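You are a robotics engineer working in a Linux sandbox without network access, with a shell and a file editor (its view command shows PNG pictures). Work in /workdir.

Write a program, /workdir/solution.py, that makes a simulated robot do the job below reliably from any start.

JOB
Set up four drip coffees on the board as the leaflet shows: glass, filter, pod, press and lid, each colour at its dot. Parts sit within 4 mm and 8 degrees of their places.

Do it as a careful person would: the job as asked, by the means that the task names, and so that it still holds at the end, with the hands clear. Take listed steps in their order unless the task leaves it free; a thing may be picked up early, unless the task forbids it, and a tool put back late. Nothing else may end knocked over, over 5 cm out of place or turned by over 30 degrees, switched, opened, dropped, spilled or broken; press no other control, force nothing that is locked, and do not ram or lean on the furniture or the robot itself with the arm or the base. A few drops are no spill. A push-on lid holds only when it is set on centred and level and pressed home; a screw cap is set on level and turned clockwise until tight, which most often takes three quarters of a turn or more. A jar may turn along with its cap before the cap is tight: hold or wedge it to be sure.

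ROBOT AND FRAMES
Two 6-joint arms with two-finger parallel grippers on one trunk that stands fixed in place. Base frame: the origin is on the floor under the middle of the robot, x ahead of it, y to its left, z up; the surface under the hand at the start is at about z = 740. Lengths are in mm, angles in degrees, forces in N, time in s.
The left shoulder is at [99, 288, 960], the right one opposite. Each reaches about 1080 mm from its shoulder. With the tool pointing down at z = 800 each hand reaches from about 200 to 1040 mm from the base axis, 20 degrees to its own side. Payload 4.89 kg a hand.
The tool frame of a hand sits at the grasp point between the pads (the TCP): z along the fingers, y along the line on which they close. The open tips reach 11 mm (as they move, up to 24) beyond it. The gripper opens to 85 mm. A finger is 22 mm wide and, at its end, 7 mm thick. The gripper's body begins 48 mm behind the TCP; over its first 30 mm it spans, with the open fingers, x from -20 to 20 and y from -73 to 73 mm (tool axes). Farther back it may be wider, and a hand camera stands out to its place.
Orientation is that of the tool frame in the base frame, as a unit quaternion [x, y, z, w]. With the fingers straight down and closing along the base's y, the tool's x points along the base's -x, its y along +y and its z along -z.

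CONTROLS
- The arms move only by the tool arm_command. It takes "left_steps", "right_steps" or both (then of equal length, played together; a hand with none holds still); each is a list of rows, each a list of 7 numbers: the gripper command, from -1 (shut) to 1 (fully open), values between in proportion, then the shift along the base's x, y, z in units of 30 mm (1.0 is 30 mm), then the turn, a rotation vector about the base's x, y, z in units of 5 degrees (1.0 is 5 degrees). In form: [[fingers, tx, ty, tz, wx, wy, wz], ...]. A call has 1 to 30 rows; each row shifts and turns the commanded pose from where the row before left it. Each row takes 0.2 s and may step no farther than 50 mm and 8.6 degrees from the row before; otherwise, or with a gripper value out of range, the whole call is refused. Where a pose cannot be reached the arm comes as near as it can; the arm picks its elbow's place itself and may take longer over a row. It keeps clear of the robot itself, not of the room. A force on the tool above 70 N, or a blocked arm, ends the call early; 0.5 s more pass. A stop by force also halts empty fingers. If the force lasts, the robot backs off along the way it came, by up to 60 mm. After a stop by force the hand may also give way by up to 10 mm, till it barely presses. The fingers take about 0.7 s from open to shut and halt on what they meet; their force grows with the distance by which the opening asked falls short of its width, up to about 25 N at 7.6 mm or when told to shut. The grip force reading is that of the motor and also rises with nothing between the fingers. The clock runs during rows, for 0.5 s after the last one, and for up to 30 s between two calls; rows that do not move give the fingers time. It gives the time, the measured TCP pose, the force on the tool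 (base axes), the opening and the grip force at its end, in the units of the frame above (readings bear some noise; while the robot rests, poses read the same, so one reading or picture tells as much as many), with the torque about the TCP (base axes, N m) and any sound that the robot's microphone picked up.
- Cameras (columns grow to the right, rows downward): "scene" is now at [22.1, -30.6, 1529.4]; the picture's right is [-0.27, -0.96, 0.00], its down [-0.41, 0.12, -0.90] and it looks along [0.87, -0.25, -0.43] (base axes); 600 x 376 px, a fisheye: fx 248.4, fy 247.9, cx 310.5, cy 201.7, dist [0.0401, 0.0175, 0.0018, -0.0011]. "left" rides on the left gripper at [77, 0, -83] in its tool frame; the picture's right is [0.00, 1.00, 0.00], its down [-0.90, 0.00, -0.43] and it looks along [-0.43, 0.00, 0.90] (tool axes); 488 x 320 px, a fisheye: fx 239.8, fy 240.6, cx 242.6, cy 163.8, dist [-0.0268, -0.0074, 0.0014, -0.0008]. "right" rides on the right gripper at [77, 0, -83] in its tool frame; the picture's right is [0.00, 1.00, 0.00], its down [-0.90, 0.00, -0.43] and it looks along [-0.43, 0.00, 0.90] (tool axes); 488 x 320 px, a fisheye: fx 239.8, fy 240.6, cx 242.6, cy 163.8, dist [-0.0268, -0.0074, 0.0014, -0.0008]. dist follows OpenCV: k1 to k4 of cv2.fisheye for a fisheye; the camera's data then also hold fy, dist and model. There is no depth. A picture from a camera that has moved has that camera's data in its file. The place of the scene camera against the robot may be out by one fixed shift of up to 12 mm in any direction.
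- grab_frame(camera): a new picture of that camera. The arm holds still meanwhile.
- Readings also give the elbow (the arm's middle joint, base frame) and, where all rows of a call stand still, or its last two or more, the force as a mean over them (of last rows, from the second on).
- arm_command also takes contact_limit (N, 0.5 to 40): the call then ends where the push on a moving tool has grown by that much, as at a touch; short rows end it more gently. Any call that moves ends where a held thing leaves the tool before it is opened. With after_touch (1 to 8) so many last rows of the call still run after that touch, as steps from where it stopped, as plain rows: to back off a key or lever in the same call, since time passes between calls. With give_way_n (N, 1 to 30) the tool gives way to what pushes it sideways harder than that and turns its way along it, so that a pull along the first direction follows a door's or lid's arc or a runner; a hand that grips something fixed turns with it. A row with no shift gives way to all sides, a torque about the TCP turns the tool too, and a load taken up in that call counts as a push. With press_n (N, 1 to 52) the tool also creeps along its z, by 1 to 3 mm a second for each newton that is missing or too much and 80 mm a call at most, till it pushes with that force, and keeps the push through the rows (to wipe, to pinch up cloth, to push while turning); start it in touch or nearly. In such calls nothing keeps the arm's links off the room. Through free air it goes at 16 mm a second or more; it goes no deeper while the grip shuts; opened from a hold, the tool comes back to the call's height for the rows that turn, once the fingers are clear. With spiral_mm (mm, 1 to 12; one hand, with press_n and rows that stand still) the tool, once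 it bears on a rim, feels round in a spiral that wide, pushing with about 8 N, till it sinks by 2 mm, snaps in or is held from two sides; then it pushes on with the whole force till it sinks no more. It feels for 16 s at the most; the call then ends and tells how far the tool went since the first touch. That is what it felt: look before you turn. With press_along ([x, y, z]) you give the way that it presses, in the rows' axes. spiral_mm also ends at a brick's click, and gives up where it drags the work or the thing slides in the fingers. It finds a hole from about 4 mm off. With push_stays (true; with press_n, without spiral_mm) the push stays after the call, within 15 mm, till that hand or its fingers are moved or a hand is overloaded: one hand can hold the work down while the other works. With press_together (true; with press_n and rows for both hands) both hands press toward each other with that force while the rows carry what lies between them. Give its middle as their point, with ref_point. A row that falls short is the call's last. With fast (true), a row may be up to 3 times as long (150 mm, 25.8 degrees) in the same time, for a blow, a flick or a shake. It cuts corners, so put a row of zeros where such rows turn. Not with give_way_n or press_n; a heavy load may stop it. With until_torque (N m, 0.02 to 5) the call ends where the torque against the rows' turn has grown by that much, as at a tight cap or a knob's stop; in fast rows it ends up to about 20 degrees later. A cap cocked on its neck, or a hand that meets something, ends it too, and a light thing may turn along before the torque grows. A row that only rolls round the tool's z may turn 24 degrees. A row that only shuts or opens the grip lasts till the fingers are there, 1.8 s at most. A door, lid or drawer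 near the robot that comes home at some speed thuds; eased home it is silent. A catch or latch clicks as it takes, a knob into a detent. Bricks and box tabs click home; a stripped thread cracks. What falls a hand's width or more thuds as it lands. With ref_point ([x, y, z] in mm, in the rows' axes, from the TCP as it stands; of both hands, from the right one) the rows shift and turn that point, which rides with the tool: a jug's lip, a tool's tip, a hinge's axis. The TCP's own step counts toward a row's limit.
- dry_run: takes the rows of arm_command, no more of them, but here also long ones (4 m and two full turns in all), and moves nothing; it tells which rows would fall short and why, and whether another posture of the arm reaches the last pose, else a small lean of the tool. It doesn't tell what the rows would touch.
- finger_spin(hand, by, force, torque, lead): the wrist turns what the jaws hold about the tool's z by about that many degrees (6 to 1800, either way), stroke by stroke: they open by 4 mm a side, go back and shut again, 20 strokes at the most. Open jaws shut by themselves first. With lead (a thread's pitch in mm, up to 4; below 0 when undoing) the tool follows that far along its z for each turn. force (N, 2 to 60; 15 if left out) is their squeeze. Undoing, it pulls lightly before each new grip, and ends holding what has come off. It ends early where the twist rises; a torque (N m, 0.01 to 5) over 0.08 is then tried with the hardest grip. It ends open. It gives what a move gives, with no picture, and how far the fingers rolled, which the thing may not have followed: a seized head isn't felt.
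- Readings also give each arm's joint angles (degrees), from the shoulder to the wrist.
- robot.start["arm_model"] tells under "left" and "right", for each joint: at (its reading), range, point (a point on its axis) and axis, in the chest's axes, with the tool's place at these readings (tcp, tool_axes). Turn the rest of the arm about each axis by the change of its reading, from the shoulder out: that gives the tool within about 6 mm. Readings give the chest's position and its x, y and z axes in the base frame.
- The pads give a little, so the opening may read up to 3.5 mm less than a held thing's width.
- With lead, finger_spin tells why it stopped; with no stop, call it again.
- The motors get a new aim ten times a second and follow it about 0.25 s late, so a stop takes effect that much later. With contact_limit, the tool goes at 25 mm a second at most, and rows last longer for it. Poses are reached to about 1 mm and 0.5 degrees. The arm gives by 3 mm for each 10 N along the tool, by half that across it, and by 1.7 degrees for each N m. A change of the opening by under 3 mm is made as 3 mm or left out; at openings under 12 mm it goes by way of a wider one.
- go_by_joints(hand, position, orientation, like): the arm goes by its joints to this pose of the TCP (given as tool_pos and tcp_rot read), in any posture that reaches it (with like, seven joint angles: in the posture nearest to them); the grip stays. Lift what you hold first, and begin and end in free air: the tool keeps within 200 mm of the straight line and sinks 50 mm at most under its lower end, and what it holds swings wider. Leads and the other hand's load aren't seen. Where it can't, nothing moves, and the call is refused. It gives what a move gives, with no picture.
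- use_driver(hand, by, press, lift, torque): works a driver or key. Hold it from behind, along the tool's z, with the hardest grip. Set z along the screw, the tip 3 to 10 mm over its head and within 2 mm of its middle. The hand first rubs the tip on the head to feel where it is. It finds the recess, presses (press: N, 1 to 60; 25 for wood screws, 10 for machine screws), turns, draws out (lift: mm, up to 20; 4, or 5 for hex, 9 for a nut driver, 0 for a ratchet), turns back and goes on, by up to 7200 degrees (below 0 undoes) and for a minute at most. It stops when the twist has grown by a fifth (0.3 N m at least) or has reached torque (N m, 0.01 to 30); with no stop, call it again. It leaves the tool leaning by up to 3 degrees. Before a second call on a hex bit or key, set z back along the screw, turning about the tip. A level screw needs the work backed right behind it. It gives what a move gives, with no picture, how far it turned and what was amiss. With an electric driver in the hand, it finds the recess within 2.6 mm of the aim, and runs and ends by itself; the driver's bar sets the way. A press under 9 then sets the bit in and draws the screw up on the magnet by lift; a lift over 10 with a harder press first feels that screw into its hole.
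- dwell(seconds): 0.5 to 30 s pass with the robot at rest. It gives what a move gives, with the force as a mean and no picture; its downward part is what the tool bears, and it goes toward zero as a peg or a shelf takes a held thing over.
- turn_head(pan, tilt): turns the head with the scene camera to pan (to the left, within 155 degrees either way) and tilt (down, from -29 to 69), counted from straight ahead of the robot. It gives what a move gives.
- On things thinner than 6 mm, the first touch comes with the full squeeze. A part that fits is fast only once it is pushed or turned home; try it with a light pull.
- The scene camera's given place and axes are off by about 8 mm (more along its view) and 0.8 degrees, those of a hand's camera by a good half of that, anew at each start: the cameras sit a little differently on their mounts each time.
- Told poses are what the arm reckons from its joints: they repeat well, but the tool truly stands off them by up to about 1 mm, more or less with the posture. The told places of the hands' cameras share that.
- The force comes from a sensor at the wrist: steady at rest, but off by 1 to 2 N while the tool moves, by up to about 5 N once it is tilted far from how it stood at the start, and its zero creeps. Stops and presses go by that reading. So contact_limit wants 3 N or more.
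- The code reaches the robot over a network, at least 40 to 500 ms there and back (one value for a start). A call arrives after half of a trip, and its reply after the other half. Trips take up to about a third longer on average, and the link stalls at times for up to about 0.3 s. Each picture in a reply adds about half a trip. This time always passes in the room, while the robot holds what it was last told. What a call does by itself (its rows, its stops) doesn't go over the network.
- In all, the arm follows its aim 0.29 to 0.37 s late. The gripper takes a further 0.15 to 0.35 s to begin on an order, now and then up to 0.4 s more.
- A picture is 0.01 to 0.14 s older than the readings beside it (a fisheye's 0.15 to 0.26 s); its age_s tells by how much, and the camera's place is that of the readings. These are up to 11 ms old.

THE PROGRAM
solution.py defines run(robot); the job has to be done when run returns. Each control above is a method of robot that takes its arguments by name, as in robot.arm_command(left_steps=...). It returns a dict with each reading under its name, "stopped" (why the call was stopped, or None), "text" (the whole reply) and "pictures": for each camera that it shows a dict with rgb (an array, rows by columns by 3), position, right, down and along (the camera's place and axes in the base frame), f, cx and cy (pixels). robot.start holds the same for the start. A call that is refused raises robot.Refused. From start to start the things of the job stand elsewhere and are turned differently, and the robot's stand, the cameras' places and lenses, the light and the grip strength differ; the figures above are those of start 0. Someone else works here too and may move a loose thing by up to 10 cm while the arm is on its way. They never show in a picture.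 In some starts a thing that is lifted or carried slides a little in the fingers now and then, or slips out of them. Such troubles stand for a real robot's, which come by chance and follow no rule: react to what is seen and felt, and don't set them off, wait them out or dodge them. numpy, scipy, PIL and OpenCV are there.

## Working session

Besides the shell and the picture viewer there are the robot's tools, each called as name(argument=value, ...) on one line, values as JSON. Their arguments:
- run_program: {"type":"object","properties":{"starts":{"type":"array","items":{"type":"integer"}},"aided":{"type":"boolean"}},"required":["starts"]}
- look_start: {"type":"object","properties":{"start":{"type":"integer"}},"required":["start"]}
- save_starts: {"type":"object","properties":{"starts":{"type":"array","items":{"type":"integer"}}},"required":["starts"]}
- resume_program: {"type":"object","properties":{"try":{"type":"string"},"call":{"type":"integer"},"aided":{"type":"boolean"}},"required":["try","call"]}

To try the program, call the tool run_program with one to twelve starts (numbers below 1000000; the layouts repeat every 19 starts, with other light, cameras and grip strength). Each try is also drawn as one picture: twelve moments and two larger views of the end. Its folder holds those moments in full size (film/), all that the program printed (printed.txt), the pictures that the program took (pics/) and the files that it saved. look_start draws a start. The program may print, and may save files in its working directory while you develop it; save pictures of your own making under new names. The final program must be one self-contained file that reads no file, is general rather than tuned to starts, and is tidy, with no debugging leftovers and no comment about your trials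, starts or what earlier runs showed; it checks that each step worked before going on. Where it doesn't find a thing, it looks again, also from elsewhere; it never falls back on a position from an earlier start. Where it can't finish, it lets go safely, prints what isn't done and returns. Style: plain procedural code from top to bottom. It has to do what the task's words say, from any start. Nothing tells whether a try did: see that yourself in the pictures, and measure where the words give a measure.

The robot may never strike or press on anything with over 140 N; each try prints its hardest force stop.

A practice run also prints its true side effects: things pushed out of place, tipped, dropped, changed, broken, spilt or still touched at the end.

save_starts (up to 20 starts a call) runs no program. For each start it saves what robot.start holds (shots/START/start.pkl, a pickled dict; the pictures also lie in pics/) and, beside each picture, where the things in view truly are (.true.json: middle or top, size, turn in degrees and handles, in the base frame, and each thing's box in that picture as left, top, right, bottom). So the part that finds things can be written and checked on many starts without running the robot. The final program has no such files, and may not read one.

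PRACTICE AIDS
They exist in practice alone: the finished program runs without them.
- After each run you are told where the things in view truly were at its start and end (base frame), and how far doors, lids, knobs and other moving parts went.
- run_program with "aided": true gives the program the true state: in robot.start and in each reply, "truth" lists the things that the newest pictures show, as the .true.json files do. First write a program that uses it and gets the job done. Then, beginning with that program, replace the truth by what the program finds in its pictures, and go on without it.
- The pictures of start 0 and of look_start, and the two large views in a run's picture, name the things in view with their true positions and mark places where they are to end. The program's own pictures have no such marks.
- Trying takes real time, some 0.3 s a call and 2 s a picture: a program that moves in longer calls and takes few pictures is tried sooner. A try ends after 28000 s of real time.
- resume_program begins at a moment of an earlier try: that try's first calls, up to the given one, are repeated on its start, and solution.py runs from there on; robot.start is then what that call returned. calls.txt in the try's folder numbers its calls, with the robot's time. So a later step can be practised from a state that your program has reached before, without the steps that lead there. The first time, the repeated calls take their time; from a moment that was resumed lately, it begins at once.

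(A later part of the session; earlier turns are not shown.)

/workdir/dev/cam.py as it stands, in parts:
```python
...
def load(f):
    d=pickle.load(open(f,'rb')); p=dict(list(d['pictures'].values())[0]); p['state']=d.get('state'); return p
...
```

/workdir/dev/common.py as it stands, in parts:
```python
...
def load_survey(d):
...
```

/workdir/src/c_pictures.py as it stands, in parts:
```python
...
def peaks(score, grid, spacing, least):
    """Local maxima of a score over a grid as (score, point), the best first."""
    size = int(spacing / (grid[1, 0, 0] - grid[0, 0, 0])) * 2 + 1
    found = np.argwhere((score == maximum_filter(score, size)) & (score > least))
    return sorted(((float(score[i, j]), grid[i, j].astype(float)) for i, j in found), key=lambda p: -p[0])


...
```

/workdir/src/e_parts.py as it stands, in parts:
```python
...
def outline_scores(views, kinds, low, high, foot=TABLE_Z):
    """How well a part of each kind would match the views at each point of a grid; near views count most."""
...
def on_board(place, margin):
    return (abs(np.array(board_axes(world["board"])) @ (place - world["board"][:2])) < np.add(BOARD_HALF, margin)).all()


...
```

```bash
cd /workdir; ls; ls src dev runs view | head -100; cat src/a_head.py src/b_motion.py
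```

```text
dev
pics
runs
shots
solution.py
src
start0
view
dev:
cal0.py
cam.py
collect_run.py
common.py
lay.py
lib0.py
mont.py
ov0.py
prof.py
t_board.py
t_det.py

runs:
002_start1
004_start0
005_start0
006_start100
006_start101
006_start102
006_start103
006_start104
006_start95
006_start96
006_start97
006_start98
006_start99

src:
a_head.py
b_motion.py
c_pictures.py
d_board.py
e_parts.py

view:
a.png
b.png
"""Set up four drip coffees: glasses, filters, pods, presses and lids, in the leaflet's order.

Lengths are in mm and angles in degrees, in the robot's base frame, unless noted.
"""
import itertools

import cv2
import numpy as np
from scipy.ndimage import gaussian_filter1d, maximum_filter
from scipy.spatial.transform import Rotation

HANDS = {"left": 1, "right": -1}
UP = np.array([0.0, 0.0, 1.0])
TABLE_Z = 740.0
CAMERA_AT = np.array([77.0, 0.0, -83.0])
CAMERA_ALONG = np.array([-0.43, 0.0, 0.90])

BOARD_TOP, BOARD_HALF = 18.5, (62.0, 208.0)
RING_PITCH, RING_RADIUS, RING_TOP = 98.0, 32.45, 30.0
DOT_AHEAD, DOT_RADIUS = 52.1, 10.4

STEPS = ("glass", "filter", "pod", "press", "lid")
HUES = {"red": 355.0, "yellow": 42.0, "green": 140.0, "blue": 218.0}

# Each part is round. Its body is a pile of cylinders (radius, top), measured from its foot.
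BODIES = {
    "glass": [(30.0, 85.0)],
    "filter": [(41.0, 8.0), (28.0, 62.0)],
    "pod": [(24.5, 18.0)],
    "press": [(24.5, 3.0), (6.0, 33.0)],
    "lid": [(30.0, 10.0), (7.5, 29.0)],
}
# Its outline lists (radius, height, which points of that circle, what kind of edge shows there).
OUTLINES = {
    "glass": [(28.7, 85.0, "all", "light line"), (27.3, 0.0, "near", "fall")]
             + [(27.5 + 0.03 * z, z, "sides", "fall") for z in (10.0, 20.0, 30.0, 40.0, 50.0, 60.0)],
    "filter": [(41.0, 7.0, "all", "step"), (28.0, 62.0, "far", "step"), (26.7, 62.0, "near", "step")]
              + [(28.0, z, "sides", "step") for z in (30.0, 40.0, 50.0)],
    "pod": [(12.5, 18.0, "all", "step"), (24.3, 3.0, "near", "step"), (24.0, 16.0, "far", "step")],
    "press": [(24.3, 3.0, "near", "fall"), (24.5, 3.0, "far", "step"), (6.0, 27.0, "sides", "step")],
    "lid": [(30.0, 7.0, "all", "step"), (7.5, 28.0, "far", "step"), (7.5, 20.0, "sides", "step")],
}
# Heights above the table: where its foot first meets the part below, and where it comes to rest.
ENTRIES = {"glass": 30.0, "filter": 103.0, "pod": 159.0, "press": 159.0, "lid": 159.0}
SEATS = {"glass": 18.0, "filter": 97.0, "pod": 105.0, "press": 123.0, "lid": 153.0}
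# How it is held: the height and width there, how far from the fingertips that lies, the openings
# to come with and to let go with, and the most that the hand may lean.
GRIPS = {
    "glass": dict(height=69.0, width=59.2, inset=15.0, come=82.0, leave=74.0, lean=36),
    "filter": dict(height=47.0, width=55.8, inset=15.0, come=78.0, leave=70.0, lean=36),
    "pod": dict(height=11.0, width=48.3, inset=5.0, come=68.0, leave=60.0, lean=24),
    "press": dict(height=26.5, width=11.9, inset=6.5, come=36.0, leave=20.0, lean=18),
    "lid": dict(height=22.5, width=15.0, inset=6.0, come=38.0, leave=30.0, lean=30),
}

arms = {}
world = {}


# ---------------------------------------------------------------- moving the arms

def tool_axes(yaw, lean=0.0):
    """Fingers down and jaws level; the camera trails the heading yaw, the tips lean towards it."""
    return Rotation.from_euler("ZY", [yaw, 180.0 - lean], degrees=True).as_matrix()


def tip_reach(opening):
    """How far the fingertips stand beyond the TCP at this opening."""
    return np.sqrt(57.15 ** 2 - (opening / 2 - 5.0) ** 2) - 32.0


def note(reply):
    """Keep the readings of a reply."""
    for hand in HANDS:
        arm = arms[hand]
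        arm["at"] = np.array(reply[hand + "_tool_pos"], float)
        arm["axes"] = Rotation.from_quat(reply[hand + "_tcp_rot"]).as_matrix()
        arm["opening"] = float(reply[hand + "_opening"])


def rows_to(hand, point, axes, step):
    arm = arms[hand]
    shift = np.asarray(point, float) - arm["aim"]
    turn = Rotation.from_matrix(axes @ arm["aim_axes"].T).as_rotvec(degrees=True)
    count = int(max(1, np.ceil(np.linalg.norm(shift) / step), np.ceil(np.linalg.norm(turn) / 8.0)))
    return [[arm["asked"] / 42.5 - 1.0, *(shift / count / 30.0), *(turn / count / 5.0)]] * count


def move(robot, goals, step=45.0, rest=0, **options):
    """Go straight to goals, {hand: (point, axes)}; returns why it was stopped, or None."""
    rows = {hand: rows_to(hand, *goal, step) for hand, goal in goals.items()}
    length = max(len(r) for r in rows.values()) + rest
    for r in rows.values():
        r += [[r[0][0]] + [0.0] * 6] * (length - len(r))
    for first in range(0, length, 30):
        steps = {hand + "_steps": np.array(r[first:first + 30]).tolist() for hand, r in rows.items()}
        reply = robot.arm_command(**steps, **options)
        note(reply)
        if reply["stopped"]:
            break
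    for hand, (point, axes) in goals.items():
        arm = arms[hand]
        short = np.linalg.norm(arm["at"] - point) > 5.0 or np.trace(axes.T @ arm["axes"]) < 2.997
        if reply["stopped"] or short:
            point, axes = arm["at"], arm["axes"]
        arm["aim"], arm["aim_axes"] = np.array(point, float), axes
    return reply["stopped"]


def park_pose(hand):
    return np.array([430.0, 470.0 * HANDS[hand], TABLE_Z + 300.0]), tool_axes(0.0)


def camera_pose(place, yaw, lean):
    """The tool pose that puts the hand's camera at place."""
    axes = tool_axes(yaw, lean)
    return np.asarray(place, float) - axes @ CAMERA_AT, axes
```

```bash
cd /workdir; cat src/c_pictures.py src/d_board.py
```

```text
# ---------------------------------------------------------------- pictures

LINE_COLOURS = {"dark line": (-0.4, -0.4, -0.2), "grey line": (-0.5, 0.0, 1.0), "light line": (0.3, 0.4, 0.3)}


def project(view, points):
    """Pixel (column, row) of points, by the fisheye model."""
    q = (np.asarray(points) - view["origin"]) @ view["frame"].T
    radius = np.hypot(q[..., 0], q[..., 1]) + 1e-6
    angle = np.minimum(np.arctan2(radius, q[..., 2]), 1.5)
    k, a2 = view["dist"], angle * angle
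    scale = angle * (1 + a2 * (k[0] + a2 * (k[1] + a2 * (k[2] + a2 * k[3])))) / radius
    return np.stack([view["cx"] + view["f"] * scale * q[..., 0], view["cy"] + view["fy"] * scale * q[..., 1]], -1)


def sample(image, pixels, smooth=cv2.INTER_LINEAR):
    grid = pixels.reshape(-1, pixels.shape[-2], 2).astype(np.float32)
    return cv2.remap(image, grid, None, smooth).reshape(pixels.shape[:-1] + image.shape[2:])


def is_clear(view, pixels):
    return sample(view["clear"], pixels) > 0.99


def mounted(view, mount):
    """The view with its camera shifted and turned by the mount's error (mm, radians)."""
    told = np.array([view["right"], view["down"], view["along"]], float)
    frame = Rotation.from_rotvec(mount[3:]).as_matrix().T @ told
    return dict(view, origin=view["position"] + mount[:3] @ told, frame=frame)


def finger_blocks(opening):
    """Corners of convex blocks that enclose the two fingers, in the tool's frame."""
    face, tip = opening / 2, tip_reach(opening)
    pad = [(11.5, face, tip), (11.5, face + 7, tip), (11.5, face, tip - 39), (11.5, face + 8, tip - 39)]
    back = [(8, face + 7, tip - 4), (8, face + 15, tip - 22), (8, face + 16, tip - 39), (8, face + 7, tip - 39)]
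    link = [(14, face + 1, tip - 41), (14, face + 30, tip - 45), (16, 55, -75), (16, 5, -80)]
    return [np.array([(sx * x, sy * y, z) for x, y, z in block for sx in (-1, 1)], float)
            for block in (pad, back, link) for sy in (-1, 1)]


def without(view, blocks, margin=2):
    """The view with the pixels behind these convex blocks marked as not clear."""
    hidden = np.zeros(view["clear"].shape, np.uint8)
    for corners in blocks:
        hull = cv2.convexHull(np.round(project(view, corners)).astype(np.int32))
        cv2.fillConvexPoly(hidden, hull, 1)
    hidden = cv2.dilate(hidden, np.ones((2 * margin + 1, 2 * margin + 1), np.uint8))
    return dict(view, clear=view["clear"] * (hidden == 0))


def prepared(view):
    """The view with its camera's mount corrected, and the fingers and the lens's edge masked."""
    view = mounted(view, arms[view["hand"]]["mount"])
    rows, columns = np.indices(view["rgb"].shape[:2])
    inside = np.hypot(columns - view["cx"], rows - view["cy"]) < 0.97 * view["f"]
    inside[:3], inside[-3:] = False, False
    view["clear"] = inside.astype(np.float32)
    view["log"] = np.log(view["rgb"].astype(np.float32) + 20.0)
    return without(view, [view["tool"] + b @ view["axes"].T for b in finger_blocks(view["opening"])], 4)


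def look(robot, hand):
    arm = arms[hand]
    picture = robot.grab_frame(camera=hand)["pictures"][hand]
    return prepared(dict(picture, hand=hand, tool=arm["at"], axes=arm["axes"], opening=arm["opening"]))


def ground_grid(low, high, cell):
    """Points (x, y) of a grid, with x along its rows and y along its columns."""
    xs, ys = (np.arange(low[i], high[i], cell, dtype=np.float32) for i in (0, 1))
    return np.stack(np.meshgrid(xs, ys, indexing="ij"), -1)


def plane_pixels(view, grid, z):
    return project(view, np.dstack([grid, np.full(grid.shape[:2], z, np.float32)]))


def peaks(score, grid, spacing, least):
    """Local maxima of a score over a grid as (score, point), the best first."""
    size = int(spacing / (grid[1, 0, 0] - grid[0, 0, 0])) * 2 + 1
    found = np.argwhere((score == maximum_filter(score, size)) & (score > least))
    return sorted(((float(score[i, j]), grid[i, j].astype(float)) for i, j in found), key=lambda p: -p[0])


def edge_response(profiles, look_for):
    """How strongly the sought edge shows along colour profiles that run outwards, a quarter pixel a sample."""
    if look_for == "step":
        return 3.0 * np.linalg.norm(gaussian_filter1d(profiles, 3.2, axis=1, order=1), axis=2)
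    if look_for == "fall":
        return -12.0 * gaussian_filter1d(profiles.mean(2), 4.0, axis=1, order=1)
    line = profiles @ np.float32(LINE_COLOURS[look_for])
    return 2.0 * (gaussian_filter1d(line, 3.6, axis=1) - gaussian_filter1d(line, 8.0, axis=1))


def seek_edges(view, points, tangents, look_for, reach):
    """Search across the projected curve; gives the pixels found, their normals and their weights."""
    pixels = project(view, points)
    along = project(view, points + 0.5 * tangents) - project(view, points - 0.5 * tangents)
    along /= np.linalg.norm(along, axis=1)[:, None] + 1e-9
    normals = np.stack([-along[:, 1], along[:, 0]], 1)
    offsets = np.arange(-reach - 5.0, reach + 5.01, 0.25)
    across = pixels[:, None] + offsets[None, :, None] * normals[:, None]
    profiles = np.mean([sample(view["log"], across + side * along[:, None], cv2.INTER_CUBIC) for side in (-1, 0, 1)], 0)
    response = edge_response(profiles, look_for)
    crest = (response >= np.roll(response, 1, 1)) & (response > np.roll(response, -1, 1)) & (abs(offsets) <= reach)
    liking = np.where(crest, response / (abs(response) + 0.1) * np.exp(-0.5 * (offsets / reach) ** 2), 0.0)
    index, best = np.arange(len(pixels)), np.clip(liking.argmax(1), 1, len(offsets) - 2)
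    before, top, after = (response[index, best + i] for i in (-1, 0, 1))
    fine = np.clip(0.5 * (before - after) / np.minimum(before - 2 * top + after, -1e-9), -1, 1)
    found = pixels + (offsets[best] + 0.25 * fine)[:, None] * normals
    strength = np.maximum(top, 0.0) * (liking.max(1) > 0) * is_clear(view, found) * is_clear(view, pixels)
    return found, normals, strength / (strength + 0.02)


def fit_curves(curves, start, prior, reaches):
    """Fit parameters so that curves(parameters), a list of (view, points, tangents, look_for), lie on edges.

    Gives the parameters, the number of points that then lie on an edge, and the number in sight.
    """
    def misses(v):
        pixels = np.concatenate([project(view, points) for view, points, _, _ in curves(v)])
        return ((pixels - found) * normals).sum(1)

    def residuals(v):
        return np.concatenate([misses(v) * weights, prior(v)])

    values = np.array(start, float)
    for reach in reaches:
        found, normals, strength = map(np.concatenate, zip(*[seek_edges(*curve, reach) for curve in curves(values)]))
        for _ in range(3):
            weights = strength / np.hypot(1.0, misses(values) * 3.0 / reach)
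            base = residuals(values)
            slopes = np.stack([(residuals(values + step) - base) / 1e-3 for step in np.eye(len(values)) * 1e-3], 1)
            values = values - np.linalg.lstsq(slopes, base, rcond=None)[0]
    in_view = sum(is_clear(view, project(view, points)).sum() for view, points, _, _ in curves(values))
    return values, int(((abs(misses(values)) < 1.2) & (strength > 0.35)).sum()), int(in_view)


# ---------------------------------------------------------------- the board and the cameras' mounts

def board_axes(board):
    """Unit vectors from the dots towards the rings, and along the row of rings."""
    c, s = np.cos(board[2]), np.sin(board[2])
    return np.array([c, s]), np.array([-s, c])


def ring_centres(board):
    return board[:2] + np.outer((np.arange(4) - 1.5) * RING_PITCH, board_axes(board)[1])


def dot_centres(board):
    return ring_centres(board) - DOT_AHEAD * board_axes(board)[0]


def circles(centres, z, radius, count):
    """Points and tangents of level circles."""
    angle = np.arange(count) * 2 * np.pi / count
    out = np.stack([np.cos(angle), np.sin(angle), 0 * angle], 1)
    points = np.concatenate([np.append(centre, z) + radius * out for centre in centres])
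    return points, np.tile(np.cross(UP, out), (len(centres), 1))


def board_curves(view, board, rings=True):
    curves = [(view, *circles(dot_centres(board), TABLE_Z + BOARD_TOP, DOT_RADIUS, 20), "dark line")]
    if rings:
        curves.append((view, *circles(ring_centres(board), TABLE_Z + RING_TOP, RING_RADIUS, 32), "grey line"))
    return curves


def circle_score(view, grid, z, radius):
    """For each grid point: how well the edges on the plane z follow a circle around it (-1 to 1)."""
    cell = grid[1, 0, 0] - grid[0, 0, 0]
    pixels = plane_pixels(view, grid, z)
    image = cv2.GaussianBlur(sample(view["log"], pixels), (0, 0), 0.8)
    gx, gy = np.gradient(image, axis=0), np.gradient(image, axis=1)
    scale = is_clear(view, pixels) / ((gx * gx + gy * gy).sum(2) + 0.001)
    half = int(radius / cell) + 4
    dx, dy = np.mgrid[-half:half + 1, -half:half + 1] * cell
    band = np.exp(-0.5 * ((np.hypot(dx, dy) - radius) / 2.0) ** 2)
    angle = 2 * np.arctan2(dy, dx)
    return sum(cv2.filter2D((field * scale).astype(np.float32), -1, band * wave / band.sum(),
                            borderType=cv2.BORDER_CONSTANT)
               for field, wave in (((gx * gx - gy * gy).sum(2), np.cos(angle)), (2 * (gx * gy).sum(2), np.sin(angle))))


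def spot_board(view):
    """Rough board pose (x, y, turn in radians) in one view, with its score."""
    cell, low = 2.0, view["origin"][:2] - (200.0, 450.0)
    grid = ground_grid(low, low + (600.0, 900.0), cell)
    dots = circle_score(view, grid, TABLE_Z + BOARD_TOP, DOT_RADIUS)
    rings = circle_score(view, grid, TABLE_Z + RING_TOP, RING_RADIUS)
    best = (0.0, None)
    for (_, dot), turn, index in itertools.product(peaks(dots, grid, 30.0, 0.3)[:10], range(-60, 61), range(4)):
        board = np.array([0.0, 0.0, np.radians(turn)])
        board[:2] = dot - dot_centres(board)[index]
        score = (sample(dots, (dot_centres(board) - low)[:, ::-1] / cell).mean()
                 + sample(rings, (ring_centres(board) - low)[:, ::-1] / cell).mean()) / 2
        if score > best[0]:
            best = (score, board)
    return best


def fit_mount(views, board):
    """Fit one camera's mount error and the board's pose; also gives the share of the outline that matched."""
    def curves(v):
        return [curve for view in views for curve in board_curves(mounted(view, v[3:]), v[:3])]

    def prior(v):
        return np.concatenate([v[3:6] / 10.0, v[6:] / 0.02])

    values, hits, in_view = fit_curves(curves, [*board, 0, 0, 0, 0, 0, 0], prior, (9, 7, 5, 3, 2, 2))
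    return values[:3], values[3:], hits / max(in_view, 200)
```

```bash
cd /workdir; cat src/e_parts.py; cat dev/common.py dev/t_det.py dev/collect_run.py
```

```text
# ---------------------------------------------------------------- finding the parts

def bearings(radius, which, distance, spacing):
    """Angles (radians) of a circle's points, counted from the direction of the camera."""
    if which == "sides":
        angle = np.arccos(np.minimum(radius / distance, 1.0))
        return [angle, -angle]
    count = 2 * max(int(np.pi * radius / spacing), 4)
    angles = (np.arange(count) + 0.5) * 2 * np.pi / count - np.pi
    return [a for a in angles if which == "all" or (which == "near") == (abs(a) < np.pi / 2)]


def in_sight(kind, radius, height, angle, distance, eye_height):
    """Whether the part's own core leaves this point of its outline in sight."""
    core, top = BODIES[kind][-1]
    if radius <= core + 1.0:
        return np.ones(np.shape(distance), bool)
    x, y = radius * np.cos(angle), radius * np.sin(angle)
    dx, dy = distance - x, -y
    share = np.clip(-(x * dx + y * dy) / (dx * dx + dy * dy + 1e-6), 0.0, (top - height) / max(eye_height - height, 1.0))
    return np.hypot(x + share * dx, y + share * dy) > core + 1.5


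def edge_field(view, grid, z, look_for):
    """The sought edges on the plane z, as terms (constant, cosine, sine) of their direction, and where it is clear."""
    def slope(image, dx, dy):
        return cv2.Sobel(image, -1, dy, dx, ksize=3, scale=0.125 * (dx + dy))

    pixels = plane_pixels(view, grid, z)
    image = cv2.GaussianBlur(sample(view["log"], pixels), (0, 0), 0.8)
    if look_for == "step":
        gx, gy, add = slope(image, 1, 0), slope(image, 0, 1), np.ones(3, np.float32)
        xx, yy, xy = (gx * gx) @ add, (gy * gy) @ add, (gx * gy) @ add
        terms = np.dstack([0 * xx, xx - yy, 2 * xy]) / (xx + yy + 2e-4)[..., None]
    else:
        grey = image @ np.float32(LINE_COLOURS["light line"])
        gx, gy = slope(grey, 1, 0), slope(grey, 0, 1)
        if look_for == "fall":
            terms = np.dstack([0 * gx, -gx, -gy]) / np.sqrt(gx * gx + gy * gy + 1e-4)[..., None]
        else:
            xx, yy, xy = slope(grey, 2, 0), slope(grey, 0, 2), slope(grey, 1, 1)
            size = np.sqrt(xx * xx + yy * yy + 2 * xy * xy + 0.5 * (gx * gx + gy * gy) + 1e-4)
            terms = -np.dstack([(xx + yy) / 2, (xx - yy) / 2, xy]) / size[..., None]
    return np.dstack([terms, np.ones_like(terms[..., 0])]) * is_clear(view, pixels)[..., None]


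def outline_votes(view, kinds, grid, foot):
    """For each kind and grid point: the summed fit of the edges to its outline, and the share in sight."""
    cell, votes = grid[1, 0, 0] - grid[0, 0, 0], {}
    towards = view["origin"][:2].astype(np.float32) - grid
    distance = np.hypot(towards[..., 0], towards[..., 1]) + np.float32(1e-3)
    heading = np.arctan2(towards[..., 1], towards[..., 0])
    rows, columns = np.indices(distance.shape, np.float32)
    for kind in kinds:
        fit, seen, count = np.zeros_like(distance), np.zeros_like(distance), 0
        for radius, height, which, look_for in OUTLINES[kind]:
            field, span = edge_field(view, grid, foot + height, look_for), np.float32(radius / cell)
            for angle in np.float32(bearings(radius, which, distance, 9.0)):
                c, s = np.cos(heading + angle), np.sin(heading + angle)
                terms = cv2.remap(field, columns + span * s, rows + span * c, cv2.INTER_LINEAR)
                if look_for != "fall":
                    c, s = c * c - s * s, 2 * c * s
                sight = in_sight(kind, radius, height, angle, distance, float(view["origin"][2] - foot))
                fit += sight * (terms[..., 0] + terms[..., 1] * c + terms[..., 2] * s)
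                seen += sight * terms[..., 3]
                count += 1
        votes[kind] = fit / count, seen / count
    return votes


def outline_scores(views, kinds, low, high, foot=TABLE_Z):
    """How well a part of each kind would match the views at each point of a grid; near views count most."""
    cell, border = 2.0, 44.0
    grid = ground_grid(np.subtract(low, border), np.add(high, border), cell)
    sums = {kind: np.zeros((2,) + grid.shape[:2], np.float32) for kind in kinds}
    for view in views:
        first = np.maximum((view["origin"][:2] - 420.0 - grid[0, 0]) / cell, 0).astype(int)
        last = np.maximum((view["origin"][:2] + 420.0 - grid[0, 0]) / cell, 0).astype(int)
        window = np.s_[first[0]:last[0], first[1]:last[1]]
        if min(grid[window].shape[:2]) < 30:
            continue
        slant = np.linalg.norm(grid[window] - view["origin"][:2], axis=2) / (view["origin"][2] - foot)
        for kind, vote in outline_votes(view, kinds, grid[window], foot).items():
            sums[kind][(slice(None),) + window] += np.array(vote) / (1 + slant ** 2) ** 1.5
    return grid, {kind: fit / (seen + 0.15) for kind, (fit, seen) in sums.items()}


def colour_at(views, points):
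    """Median hue (degrees), saturation and brightness of the points in the views, or None if none is in sight."""
    colours = []
    for view in sorted(views, key=lambda v: np.linalg.norm(v["origin"] - points[0])):
        pixels = project(view, points)
        if len(colours) < 3 * len(points):
            colours += list(sample(view["rgb"], pixels)[is_clear(view, pixels)])
    if not colours:
        return None
    return cv2.cvtColor(np.float32([[np.median(colours, 0)]]), cv2.COLOR_RGB2HSV)[0, 0]


def hue_name(hue):
    return min(HUES, key=lambda name: abs((hue - HUES[name] + 180) % 360 - 180))


def part_colour(views, kind, place, foot=TABLE_Z):
    """The part's colour name ("plain" for kinds that have none), or None if its colours don't fit the kind."""
    radius, height = {"glass": (15, 45), "filter": (22, 45), "pod": (18, 18), "press": (16, 3), "lid": (20, 10)}[kind]
    body = colour_at(views, circles([place], foot + height, radius, 16)[0])
    if body is None:
        return None
    if kind in ("filter", "lid"):
        return hue_name(body[0]) if body[1] > 0.42 else None
    if kind == "pod":
        label = colour_at(views, circles([place], foot + height, 9.0, 16)[0])
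        beige = hue_name(body[0]) == "yellow" and 0.12 < body[1] < 0.58
        return "plain" if beige and label is not None and label[2] < 0.75 * body[2] else None
    return "plain" if body[1] < 0.3 else None


def on_board(place, margin):
    return (abs(np.array(board_axes(world["board"])) @ (place - world["board"][:2])) < np.add(BOARD_HALF, margin)).all()


def standing_parts(views, kinds, low, high):
    """The parts that stand on the table between the corners low and high; plainer kinds yield to clearer ones."""
    least = {"filter": 0.55, "lid": 0.55, "pod": 0.55, "press": 0.3, "glass": 0.22}
    grid, scores = outline_scores(views, kinds, low, high)
    parts = []
    for kind in (k for k in least if k in kinds):
        for score, place in peaks(scores[kind], grid, 20.0, least[kind])[:30]:
            free = all(np.linalg.norm(place - p["place"]) > BODIES[kind][0][0] + BODIES[p["kind"]][0][0] - 8.0
                       for p in parts)
            if free and (place >= low).all() and (place <= high).all() and not on_board(place, 15.0):
                colour = part_colour(views, kind, place)
                if colour:
                    parts.append({"kind": kind, "colour": colour, "place": place, "score": score})
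    return parts


def outline_template(view, kind, foot, axis):
    """The part's outline as this view sees it: a list of (offsets from the foot, tangents, look_for)."""
    eye = view["origin"] - foot
    towards = eye - (eye @ axis) * axis
    distance = np.linalg.norm(towards) + 1e-6
    template = []
    for radius, height, which, look_for in OUTLINES[kind]:
        if which == "sides" and distance < 1.3 * radius:
            continue
        rises = (-4.0, -2.0, 0.0, 2.0, 4.0) if which == "sides" else (0.0,)
        spots = np.array([(angle, height + rise) for angle in bearings(radius, which, distance, 2.0) for rise in rises
                          if in_sight(kind, radius, height + rise, angle, distance, eye @ axis)])
        if len(spots):
            out = (np.outer(np.cos(spots[:, 0]), towards) + np.outer(np.sin(spots[:, 0]), np.cross(axis, towards)))
            out /= distance
            template.append((radius * out + np.outer(spots[:, 1], axis), np.cross(axis, out), look_for))
    return template


def fit_part(view, kind, foot, axis, spread, reaches, frame=np.eye(3)):
    """Fit a part's foot and axis to a view; gives them and the share of the outline that matched.

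    spread tells how far it may be off: shifts along and turns about the columns of frame (0 holds one fixed).
    """
    spread = np.array(spread, float)
    free = np.eye(6)[spread > 0] * spread
    pivot = GRIPS[kind]["height"] * axis
    template = outline_template(view, kind, foot, axis)

    def placed(v):
        change = v @ free
        turn = Rotation.from_rotvec(frame @ change[3:], degrees=True).as_matrix()
        return foot + frame @ change[:3] + pivot - turn @ pivot, turn

    def curves(v):
        at, turn = placed(v)
        return [(view, at + offsets @ turn.T, tangents @ turn.T, look_for) for offsets, tangents, look_for in template]

    values, hits, in_view = fit_curves(curves, np.zeros(len(free)), lambda v: 2.0 * v, reaches)
    at, turn = placed(values)
    return at, turn @ axis, hits / max(in_view, 30)


def part_blocks(kind, foot, axis=UP):
    """Corners of convex blocks that enclose a part."""
    side = np.cross(axis, [0.6, 0.8, 0.0])
    side /= np.linalg.norm(side)
    rim = circles([(0.0, 0.0)], 0.0, 1.02, 20)[0] @ np.array([side, np.cross(axis, side), axis])
    return [np.concatenate([foot + radius * rim + z * axis for z in (0.0, top)]) for radius, top in BODIES[kind]]


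def find_leaflet(views):
    """Points along the edge of the white leaflet's foot, which stands behind the board."""
    cell, middle = 8.0, world["board"][:2]
    grid = ground_grid(middle + (70.0, -400.0), middle + (460.0, 400.0), cell)
    total, count = np.zeros(grid.shape[:2]), np.zeros(grid.shape[:2])
    for view in views:
        table = colour_at([view], circles([middle], TABLE_Z, 230.0, 60)[0][np.r_[8:23, 38:53]])
        pixels = plane_pixels(view, grid, TABLE_Z + 5.0)
        near = is_clear(view, pixels) & (np.linalg.norm(grid - view["origin"][:2], axis=2) < 500.0)
        if table is not None:
            total += near * (sample(view["rgb"], pixels).min(2) > 1.15 * table[2])
            count += near
    paper = cv2.morphologyEx(np.uint8(total > 0.5 * count), cv2.MORPH_CLOSE, np.ones((5, 5), np.uint8))
    paper = cv2.morphologyEx(paper, cv2.MORPH_OPEN, np.ones((5, 20), np.uint8))
    return np.array([grid[paper[:, j].argmax(), j] for j in range(0, paper.shape[1], 2) if paper[:, j].any()])
import glob,pickle,time,sys,os,json
for f in sorted(glob.glob('/workdir/src/*.py')): exec(compile(open(f).read(),f,'exec'))
def load_survey(d):
    D=pickle.load(open(d+'/survey.pkl','rb'))
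    for h in HANDS: arms[h]={'mount':np.zeros(6)}
    if not os.path.exists(d+'/cal.pkl'):
        V=[prepared(v) for v in D['views']];X=[prepared(v) for v in D['extra']]
        b=max((spot_board(v) for v in V[2:6]),key=lambda s:s[0])[1]
        pickle.dump({h:fit_mount([v for v in V[2:6]+X if v['hand']==h],b) for h in HANDS},open(d+'/cal.pkl','wb'))
    C=pickle.load(open(d+'/cal.pkl','rb'))
    for h in HANDS: arms[h]['mount']=C[h][1]
    world['board']=(C['left'][0]+C['right'][0])/2
    return [prepared(v) for v in D['views']],[prepared(v) for v in D['extra']],D['truth']
exec(open('/workdir/dev/common.py').read())
NM={'coffee glass':'glass','drip filter':'filter','coffee pod':'pod','filter press':'press','filter lid':'lid'}
for d in sys.argv[1:]:
    V,X,T=load_survey(d); t=time.time()
    C=standing_parts(V,STEPS,(380,-750),(1150,750))
    L=find_leaflet(V)-world['board'][:2]
    print(d,'%.1fs'%(time.time()-t),'leaflet',[(int(a),int(b)) for a,b in L[::5]])
    out=''
    for k in STEPS:
        tr=np.array([x['centre'][:2] for x in T if NM[x['name']]==k])
        out+=' |'+k+' '+' '.join('%.2f%s%s'%(c['score'],c['colour'][0] if c['colour']!='plain' else '',('*%.0f'%e if (e:=np.linalg.norm(tr-c['place'],axis=1).min())<8 else '(%d,%d)'%tuple(c['place']) if n>3 else '')) for n,c in enumerate([c for c in C if c['kind']==k][:5]))
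    print(out)
    pickle.dump((C,L+world['board'][:2],world['board']),open(d+'/parts.pkl','wb'))


def survey_views(robot):
    views = []
    for x, y, lean in ((500, 460, -5), (500, 170, -5), (660, 170, 0), (660, 460, 0), (780, 460, 12), (780, 170, 12)):
        move(robot, {hand: camera_pose((x, y * side, world["table"] + 300), 0, lean) for hand, side in HANDS.items()}, rest=1)
        print([(np.round(arms[h]['at'] - arms[h]['aim'], 1)) for h in HANDS])
        views += [look(robot, hand) for hand in HANDS]
    return views


def run(robot):
    import pickle
    world["table"] = TABLE_Z
    for hand in HANDS:
        arms[hand] = {"mount": np.zeros(6), "asked": 85.0}
    note(robot.start)
    for arm in arms.values():
        arm["aim"], arm["aim_axes"] = arm["at"], arm["axes"]
    views = survey_views(robot)
    spots = [spot_board(v) for v in views[2:6]]
    print(spots)
    board = max(spots, key=lambda s: s[0])[1]
    extra = []
    for hand, side in HANDS.items():
        other = "right" if side > 0 else "left"
        move(robot, {other: park_pose(other)})
        for yaw in (-100 * side, 50 * side):
            axes = tool_axes(yaw, 0)
            target = np.append(board[:2] + board_axes(board)[1] * 50 * side - board_axes(board)[0] * 25, world["table"])
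            move(robot, {hand: camera_pose(target - axes @ CAMERA_ALONG * 100 + UP * 190, yaw, 0)}, rest=1)
            print(arms[hand]['at'] - arms[hand]['aim'])
            extra.append(look(robot, hand))
    for hand in HANDS:
        print(hand, fit_mount([v for v in views[2:6] + extra if v['hand'] == hand], board))
    strip = lambda v: {k: x for k, x in v.items() if k not in ('log', 'clear')}
    pickle.dump(dict(views=[strip(v) for v in views], extra=[strip(v) for v in extra], truth=robot.start.get('truth')), open('survey.pkl', 'wb'))
```

View /workdir/start0/pics/000_scene.png

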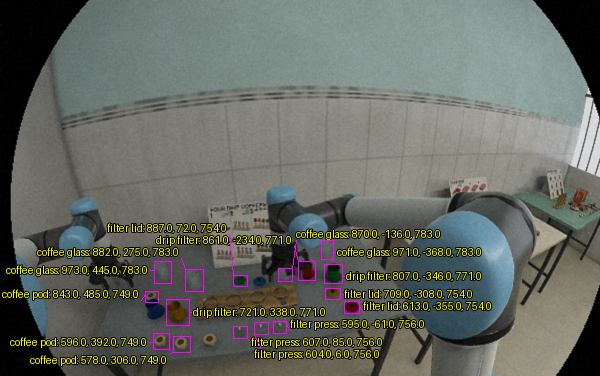

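```bash
cd /workdir; cat dev/mont.py; ls runs/006_start95 runs/006_start95/pics; python3 dev/mont.py view/a.png 0.8 4 $(ls runs/006_start97/pics/*.png | grep -v 000_ | head -12)
```

```text
import sys,cv2,numpy as np
# usage: mont.py out scale cols files...
out,sc,cols=sys.argv[1],float(sys.argv[2]),int(sys.argv[3])
ims=[cv2.imread(f) for f in sys.argv[4:]]
ims=[cv2.resize(i,None,fx=sc,fy=sc,interpolation=cv2.INTER_CUBIC if sc>=1 else cv2.INTER_AREA) for i in ims]
h=max(i.shape[0] for i in ims);w=max(i.shape[1] for i in ims)
rows=(len(ims)+cols-1)//cols
M=np.zeros((rows*h,cols*w,3),np.uint8)
for k,i in enumerate(ims):
    r,c=divmod(k,cols);M[r*h:r*h+i.shape[0],c*w:c*w+i.shape[1]]=i
    cv2.putText(M,sys.argv[4+k][-28:],(c*w+3,r*h+12),0,0.4,(0,255,255),1)
cv2.imwrite(out,M)
runs/006_start95:
cal.pkl
calls.txt
film
film.png
parts.pkl
pics
printed.txt
solution.py
survey.pkl

runs/006_start95/pics:
000_left.json
000_left.png
000_right.json
000_right.png
000_scene.json
000_scene.png
002_left.json
002_left.png
003_right.json
003_right.png
006_left.json
006_left.png
007_right.json
007_right.png
009_left.json
009_left.png
010_right.json
010_right.png
013_left.json
013_left.png
014_right.json
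014_right.png
016_left.json
016_left.png
017_right.json
017_right.png
020_left.json
020_left.png
021_right.json
021_right.png
025_left.json
025_left.png
028_left.json
028_left.png
032_right.json
032_right.png
035_right.json
035_right.png
```

View /workdir/view/a.png

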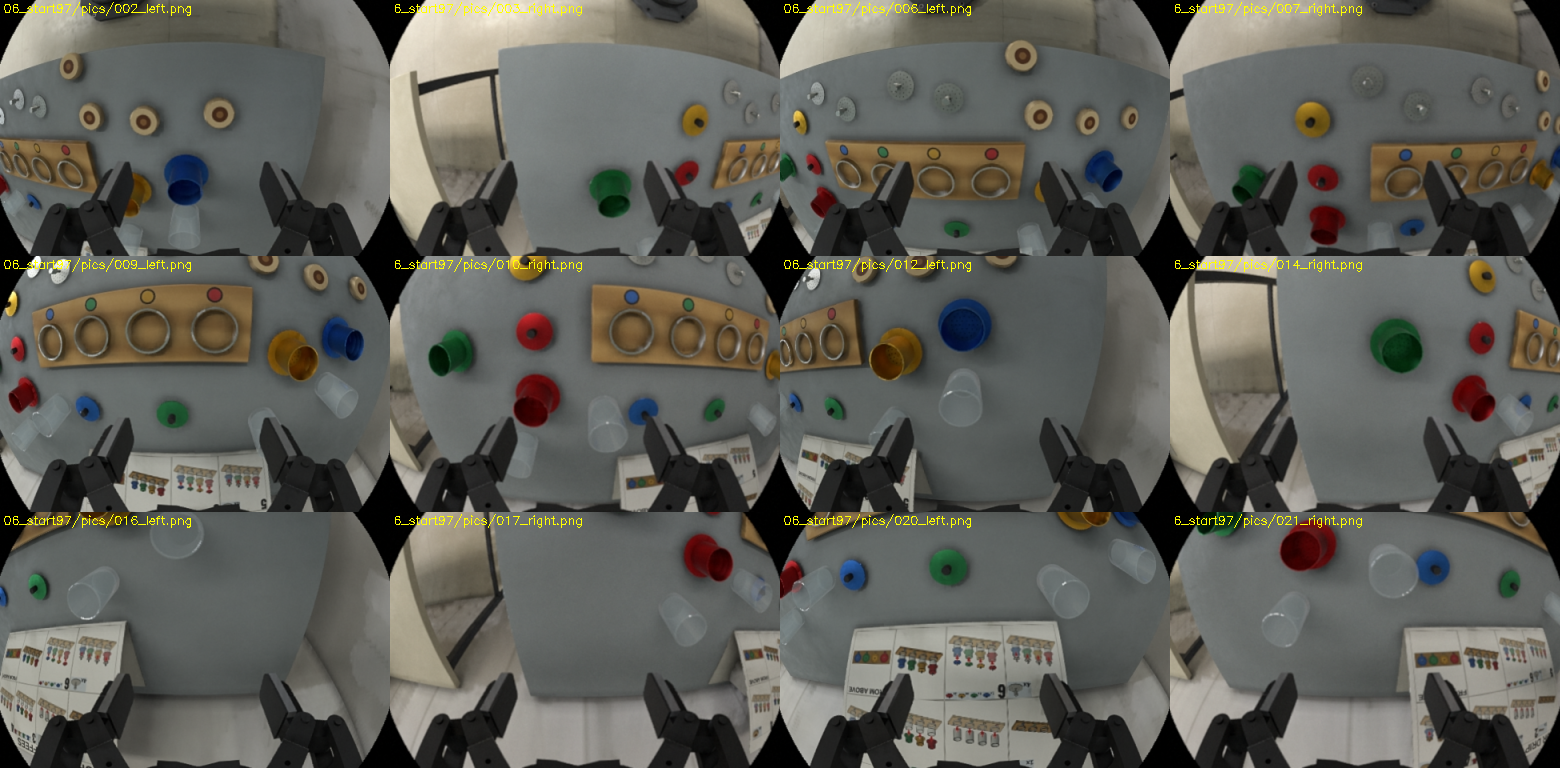

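```bash
cd /workdir; cat > dev/t_sc.py <<'EOF'
exec(open('/workdir/dev/common.py').read())
for d in sys.argv[1:]:
    V,X,T=load_survey(d); t=time.time()
    grid,scores=outline_scores(V,STEPS,(380,-750),(1150,750))
    pickle.dump((grid,scores),open(d+'/scores.pkl','wb'))
EOF
(python3 dev/t_sc.py runs/006_start9[5-9] & python3 dev/t_sc.py runs/006_start10[0-4]; wait)
cat > dev/t_sc2.py <<'EOF'
exec(open('/workdir/dev/common.py').read())
NM={'coffee glass':'glass','drip filter':'filter','coffee pod':'pod','filter press':'press','filter lid':'lid'}
for d in sys.argv[1:]:
    V,X,T=load_survey(d)
    grid,scores=pickle.load(open(d+'/scores.pkl','rb'))
    allp=np.array([x['centre'][:2] for x in T]); 
    print(d)
    for k in ('glass','press'):
        out=''
        for s,p in peaks(scores[k],grid,20.0,0.2)[:14]:
            e=np.linalg.norm(allp-p,axis=1); j=e.argmin()
            tag=('*%.0f'%e[j] if NM[T[j]['name']]==k and e[j]<8 else '~%s%.0f'%(NM[T[j]['name']][:2],e[j]) if e[j]<50 else 'B' if on_board(p,15) else '(%d,%d)'%tuple(p))
            out+=' %.2f%s'%(s,tag)
        print('  ',k,out)
EOF
python3 dev/t_sc2.py runs/006_start9[5-9] runs/006_start10[0-4]
```

```text
runs/006_start95
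   glass  0.58*1 0.55*0 0.50*1 0.43*1 0.38(576,-682) 0.35(378,-228) 0.35(398,236) 0.35(394,554) 0.34(568,-638) 0.34(428,-488) 0.34~li49 0.34(374,6) 0.33(434,-518) 0.33(644,314)
   press  0.62*0 0.61~po3 0.50*1 0.49(616,-160) 0.49~po2 0.49~po2 0.46*1 0.45(380,570) 0.42(500,562) 0.41(840,44) 0.41(386,512) 0.40(580,196) 0.40(846,-82) 0.39(386,416)
runs/006_start96
   glass  0.72*0 0.70*0 0.64*1 0.61*1 0.38(414,-504) 0.36(348,372) 0.34(370,-228) 0.32(392,522) 0.32(356,316) 0.31(600,-708) 0.31(416,-550) 0.31(718,-316) 0.31(388,-544) 0.30(396,-460)
   press  0.66(652,-210) 0.64*2 0.52~po1 0.51*3 0.50(640,132) 0.50*2 0.50~po1 0.45(360,314) 0.43~po4 0.43(376,530) 0.40(364,282) 0.39(698,-60) 0.38(350,368) 0.38~li3
runs/006_start97
   glass  0.79*1 0.72*1 0.71*2 0.68*1 0.41(398,242) 0.41(448,-512) 0.40(546,-640) 0.39(396,-238) 0.38(550,-686) 0.35(378,14) 0.35(382,420) 0.34(448,-546) 0.34(390,-400) 0.34(388,336)
   press  0.69~po2 0.64*1 0.63*0 0.62(488,240) 0.58*0 0.51(532,-162) 0.49~po3 0.49~po1 0.48(384,482) 0.46B 0.43(390,518) 0.42(394,566) 0.41(372,370) 0.40(398,-242)
runs/006_start98
   glass  0.69*1 0.64*0 0.52*2 0.47*1 0.41(384,-244) 0.39(426,-490) 0.39(380,526) 0.39(448,-516) 0.39(384,234) 0.38(468,-492) 0.38(390,268) 0.36(386,-34) 0.36(606,118) 0.34(392,32)
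   press  0.56(540,-292) 0.54(386,528) 0.54*1 0.54~po1 0.53*2 0.51~po1 0.46(360,322) 0.45(396,-506) 0.43(390,318) 0.43~po3 0.42(378,262) 0.41(384,456) 0.39(382,232) 0.38B
runs/006_start99
   glass  0.72*1 0.65*1 0.65*1 0.58*0 0.44(384,-228) 0.42(396,-472) 0.41(382,-36) 0.40(396,-504) 0.39(388,232) 0.38(386,284) 0.38(378,406) 0.38(382,540) 0.37(384,-202) 0.37(368,32)
   press  0.75~po2 0.69(488,-228) 0.65*1 0.57~po1 0.55(494,160) 0.52(400,-506) 0.52(400,-472) 0.49(382,556) 0.48~po1 0.47(386,524) 0.45*2 0.45~li7 0.44(396,-572) 0.44(362,318)
runs/006_start100
   glass  0.69*1 0.66*1 0.65*0 0.58*2 0.46(396,-494) 0.42(386,270) 0.40(386,516) 0.39(372,-224) 0.39(376,-196) 0.38(454,-442) 0.37(376,40) 0.37(1004,602) 0.35(382,224) 0.35(366,6)
   press  0.64*2 0.62(524,-278) 0.58~po0 0.57~po2 0.55~po1 0.55*0 0.54(398,-494) 0.48(384,526) 0.47*1 0.45(500,34) 0.44(358,324) 0.43B 0.42(396,-554) 0.42(382,236)
runs/006_start101
   glass  0.78*1 0.73*1 0.67*1 0.47*1 0.45(394,-484) 0.43(382,274) 0.41(398,-514) 0.41(382,530) 0.39(380,-226) 0.38(394,-542) 0.38(384,64) 0.37(382,230) 0.36(378,206) 0.35(388,-32)
   press  0.70~po1 0.61(520,-242) 0.60~po1 0.59*1 0.57*1 0.56(460,110) 0.55~po4 0.53*0 0.52(398,-480) 0.52(382,538) 0.51(358,314) 0.46(400,-540) 0.45~li8 0.43(386,496)
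runs/006_start102
   glass  0.74*2 0.74*1 0.69*1 0.65*1 0.47(396,-484) 0.40(382,-224) 0.39(380,-24) 0.36(386,-48) 0.36(384,-184) 0.36(390,278) 0.35(394,-544) 0.35(386,534) 0.34(518,-476) 0.34(740,-22)
   press  0.75(484,-238) 0.70~po1 0.70*2 0.65*0 0.58~po1 0.56~li8 0.55(398,-482) 0.55~po2 0.52*1 0.50(388,540) 0.48(366,318) 0.45(400,-538) 0.43~gl3 0.43~gl5
runs/006_start103
   glass  0.74*1 0.66*0 0.56*1 0.53*1 0.42(386,-220) 0.41(396,-466) 0.39(382,278) 0.39(382,-34) 0.38(384,224) 0.38(396,-500) 0.37(394,-528) 0.37(378,544) 0.35(380,508) 0.35(380,408)
   press  0.72~po1 0.61*1 0.58*1 0.58~po1 0.57(514,-214) 0.52(382,554) 0.52(522,152) 0.51(400,-502) 0.51~po1 0.48(382,514) 0.48(398,-472) 0.46(400,-524) 0.45(358,312) 0.44(552,104)
runs/006_start104
   glass  0.68*0 0.66*1 0.65*1 0.60*1 0.41(574,-722) 0.37(442,512) 0.36(412,-482) 0.35(380,440) 0.35(366,34) 0.35(376,-226) 0.34(398,240) 0.33(436,-492) 0.32(408,-556) 0.32(694,-514)
   press  0.62*1 0.59~po3 0.58*2 0.55~po3 0.52(592,-228) 0.48(612,128) 0.47~po1 0.43(384,544) 0.42(402,-490) 0.40(384,434) 0.40B 0.40(386,502) 0.38(356,-306) 0.38(366,340)
```

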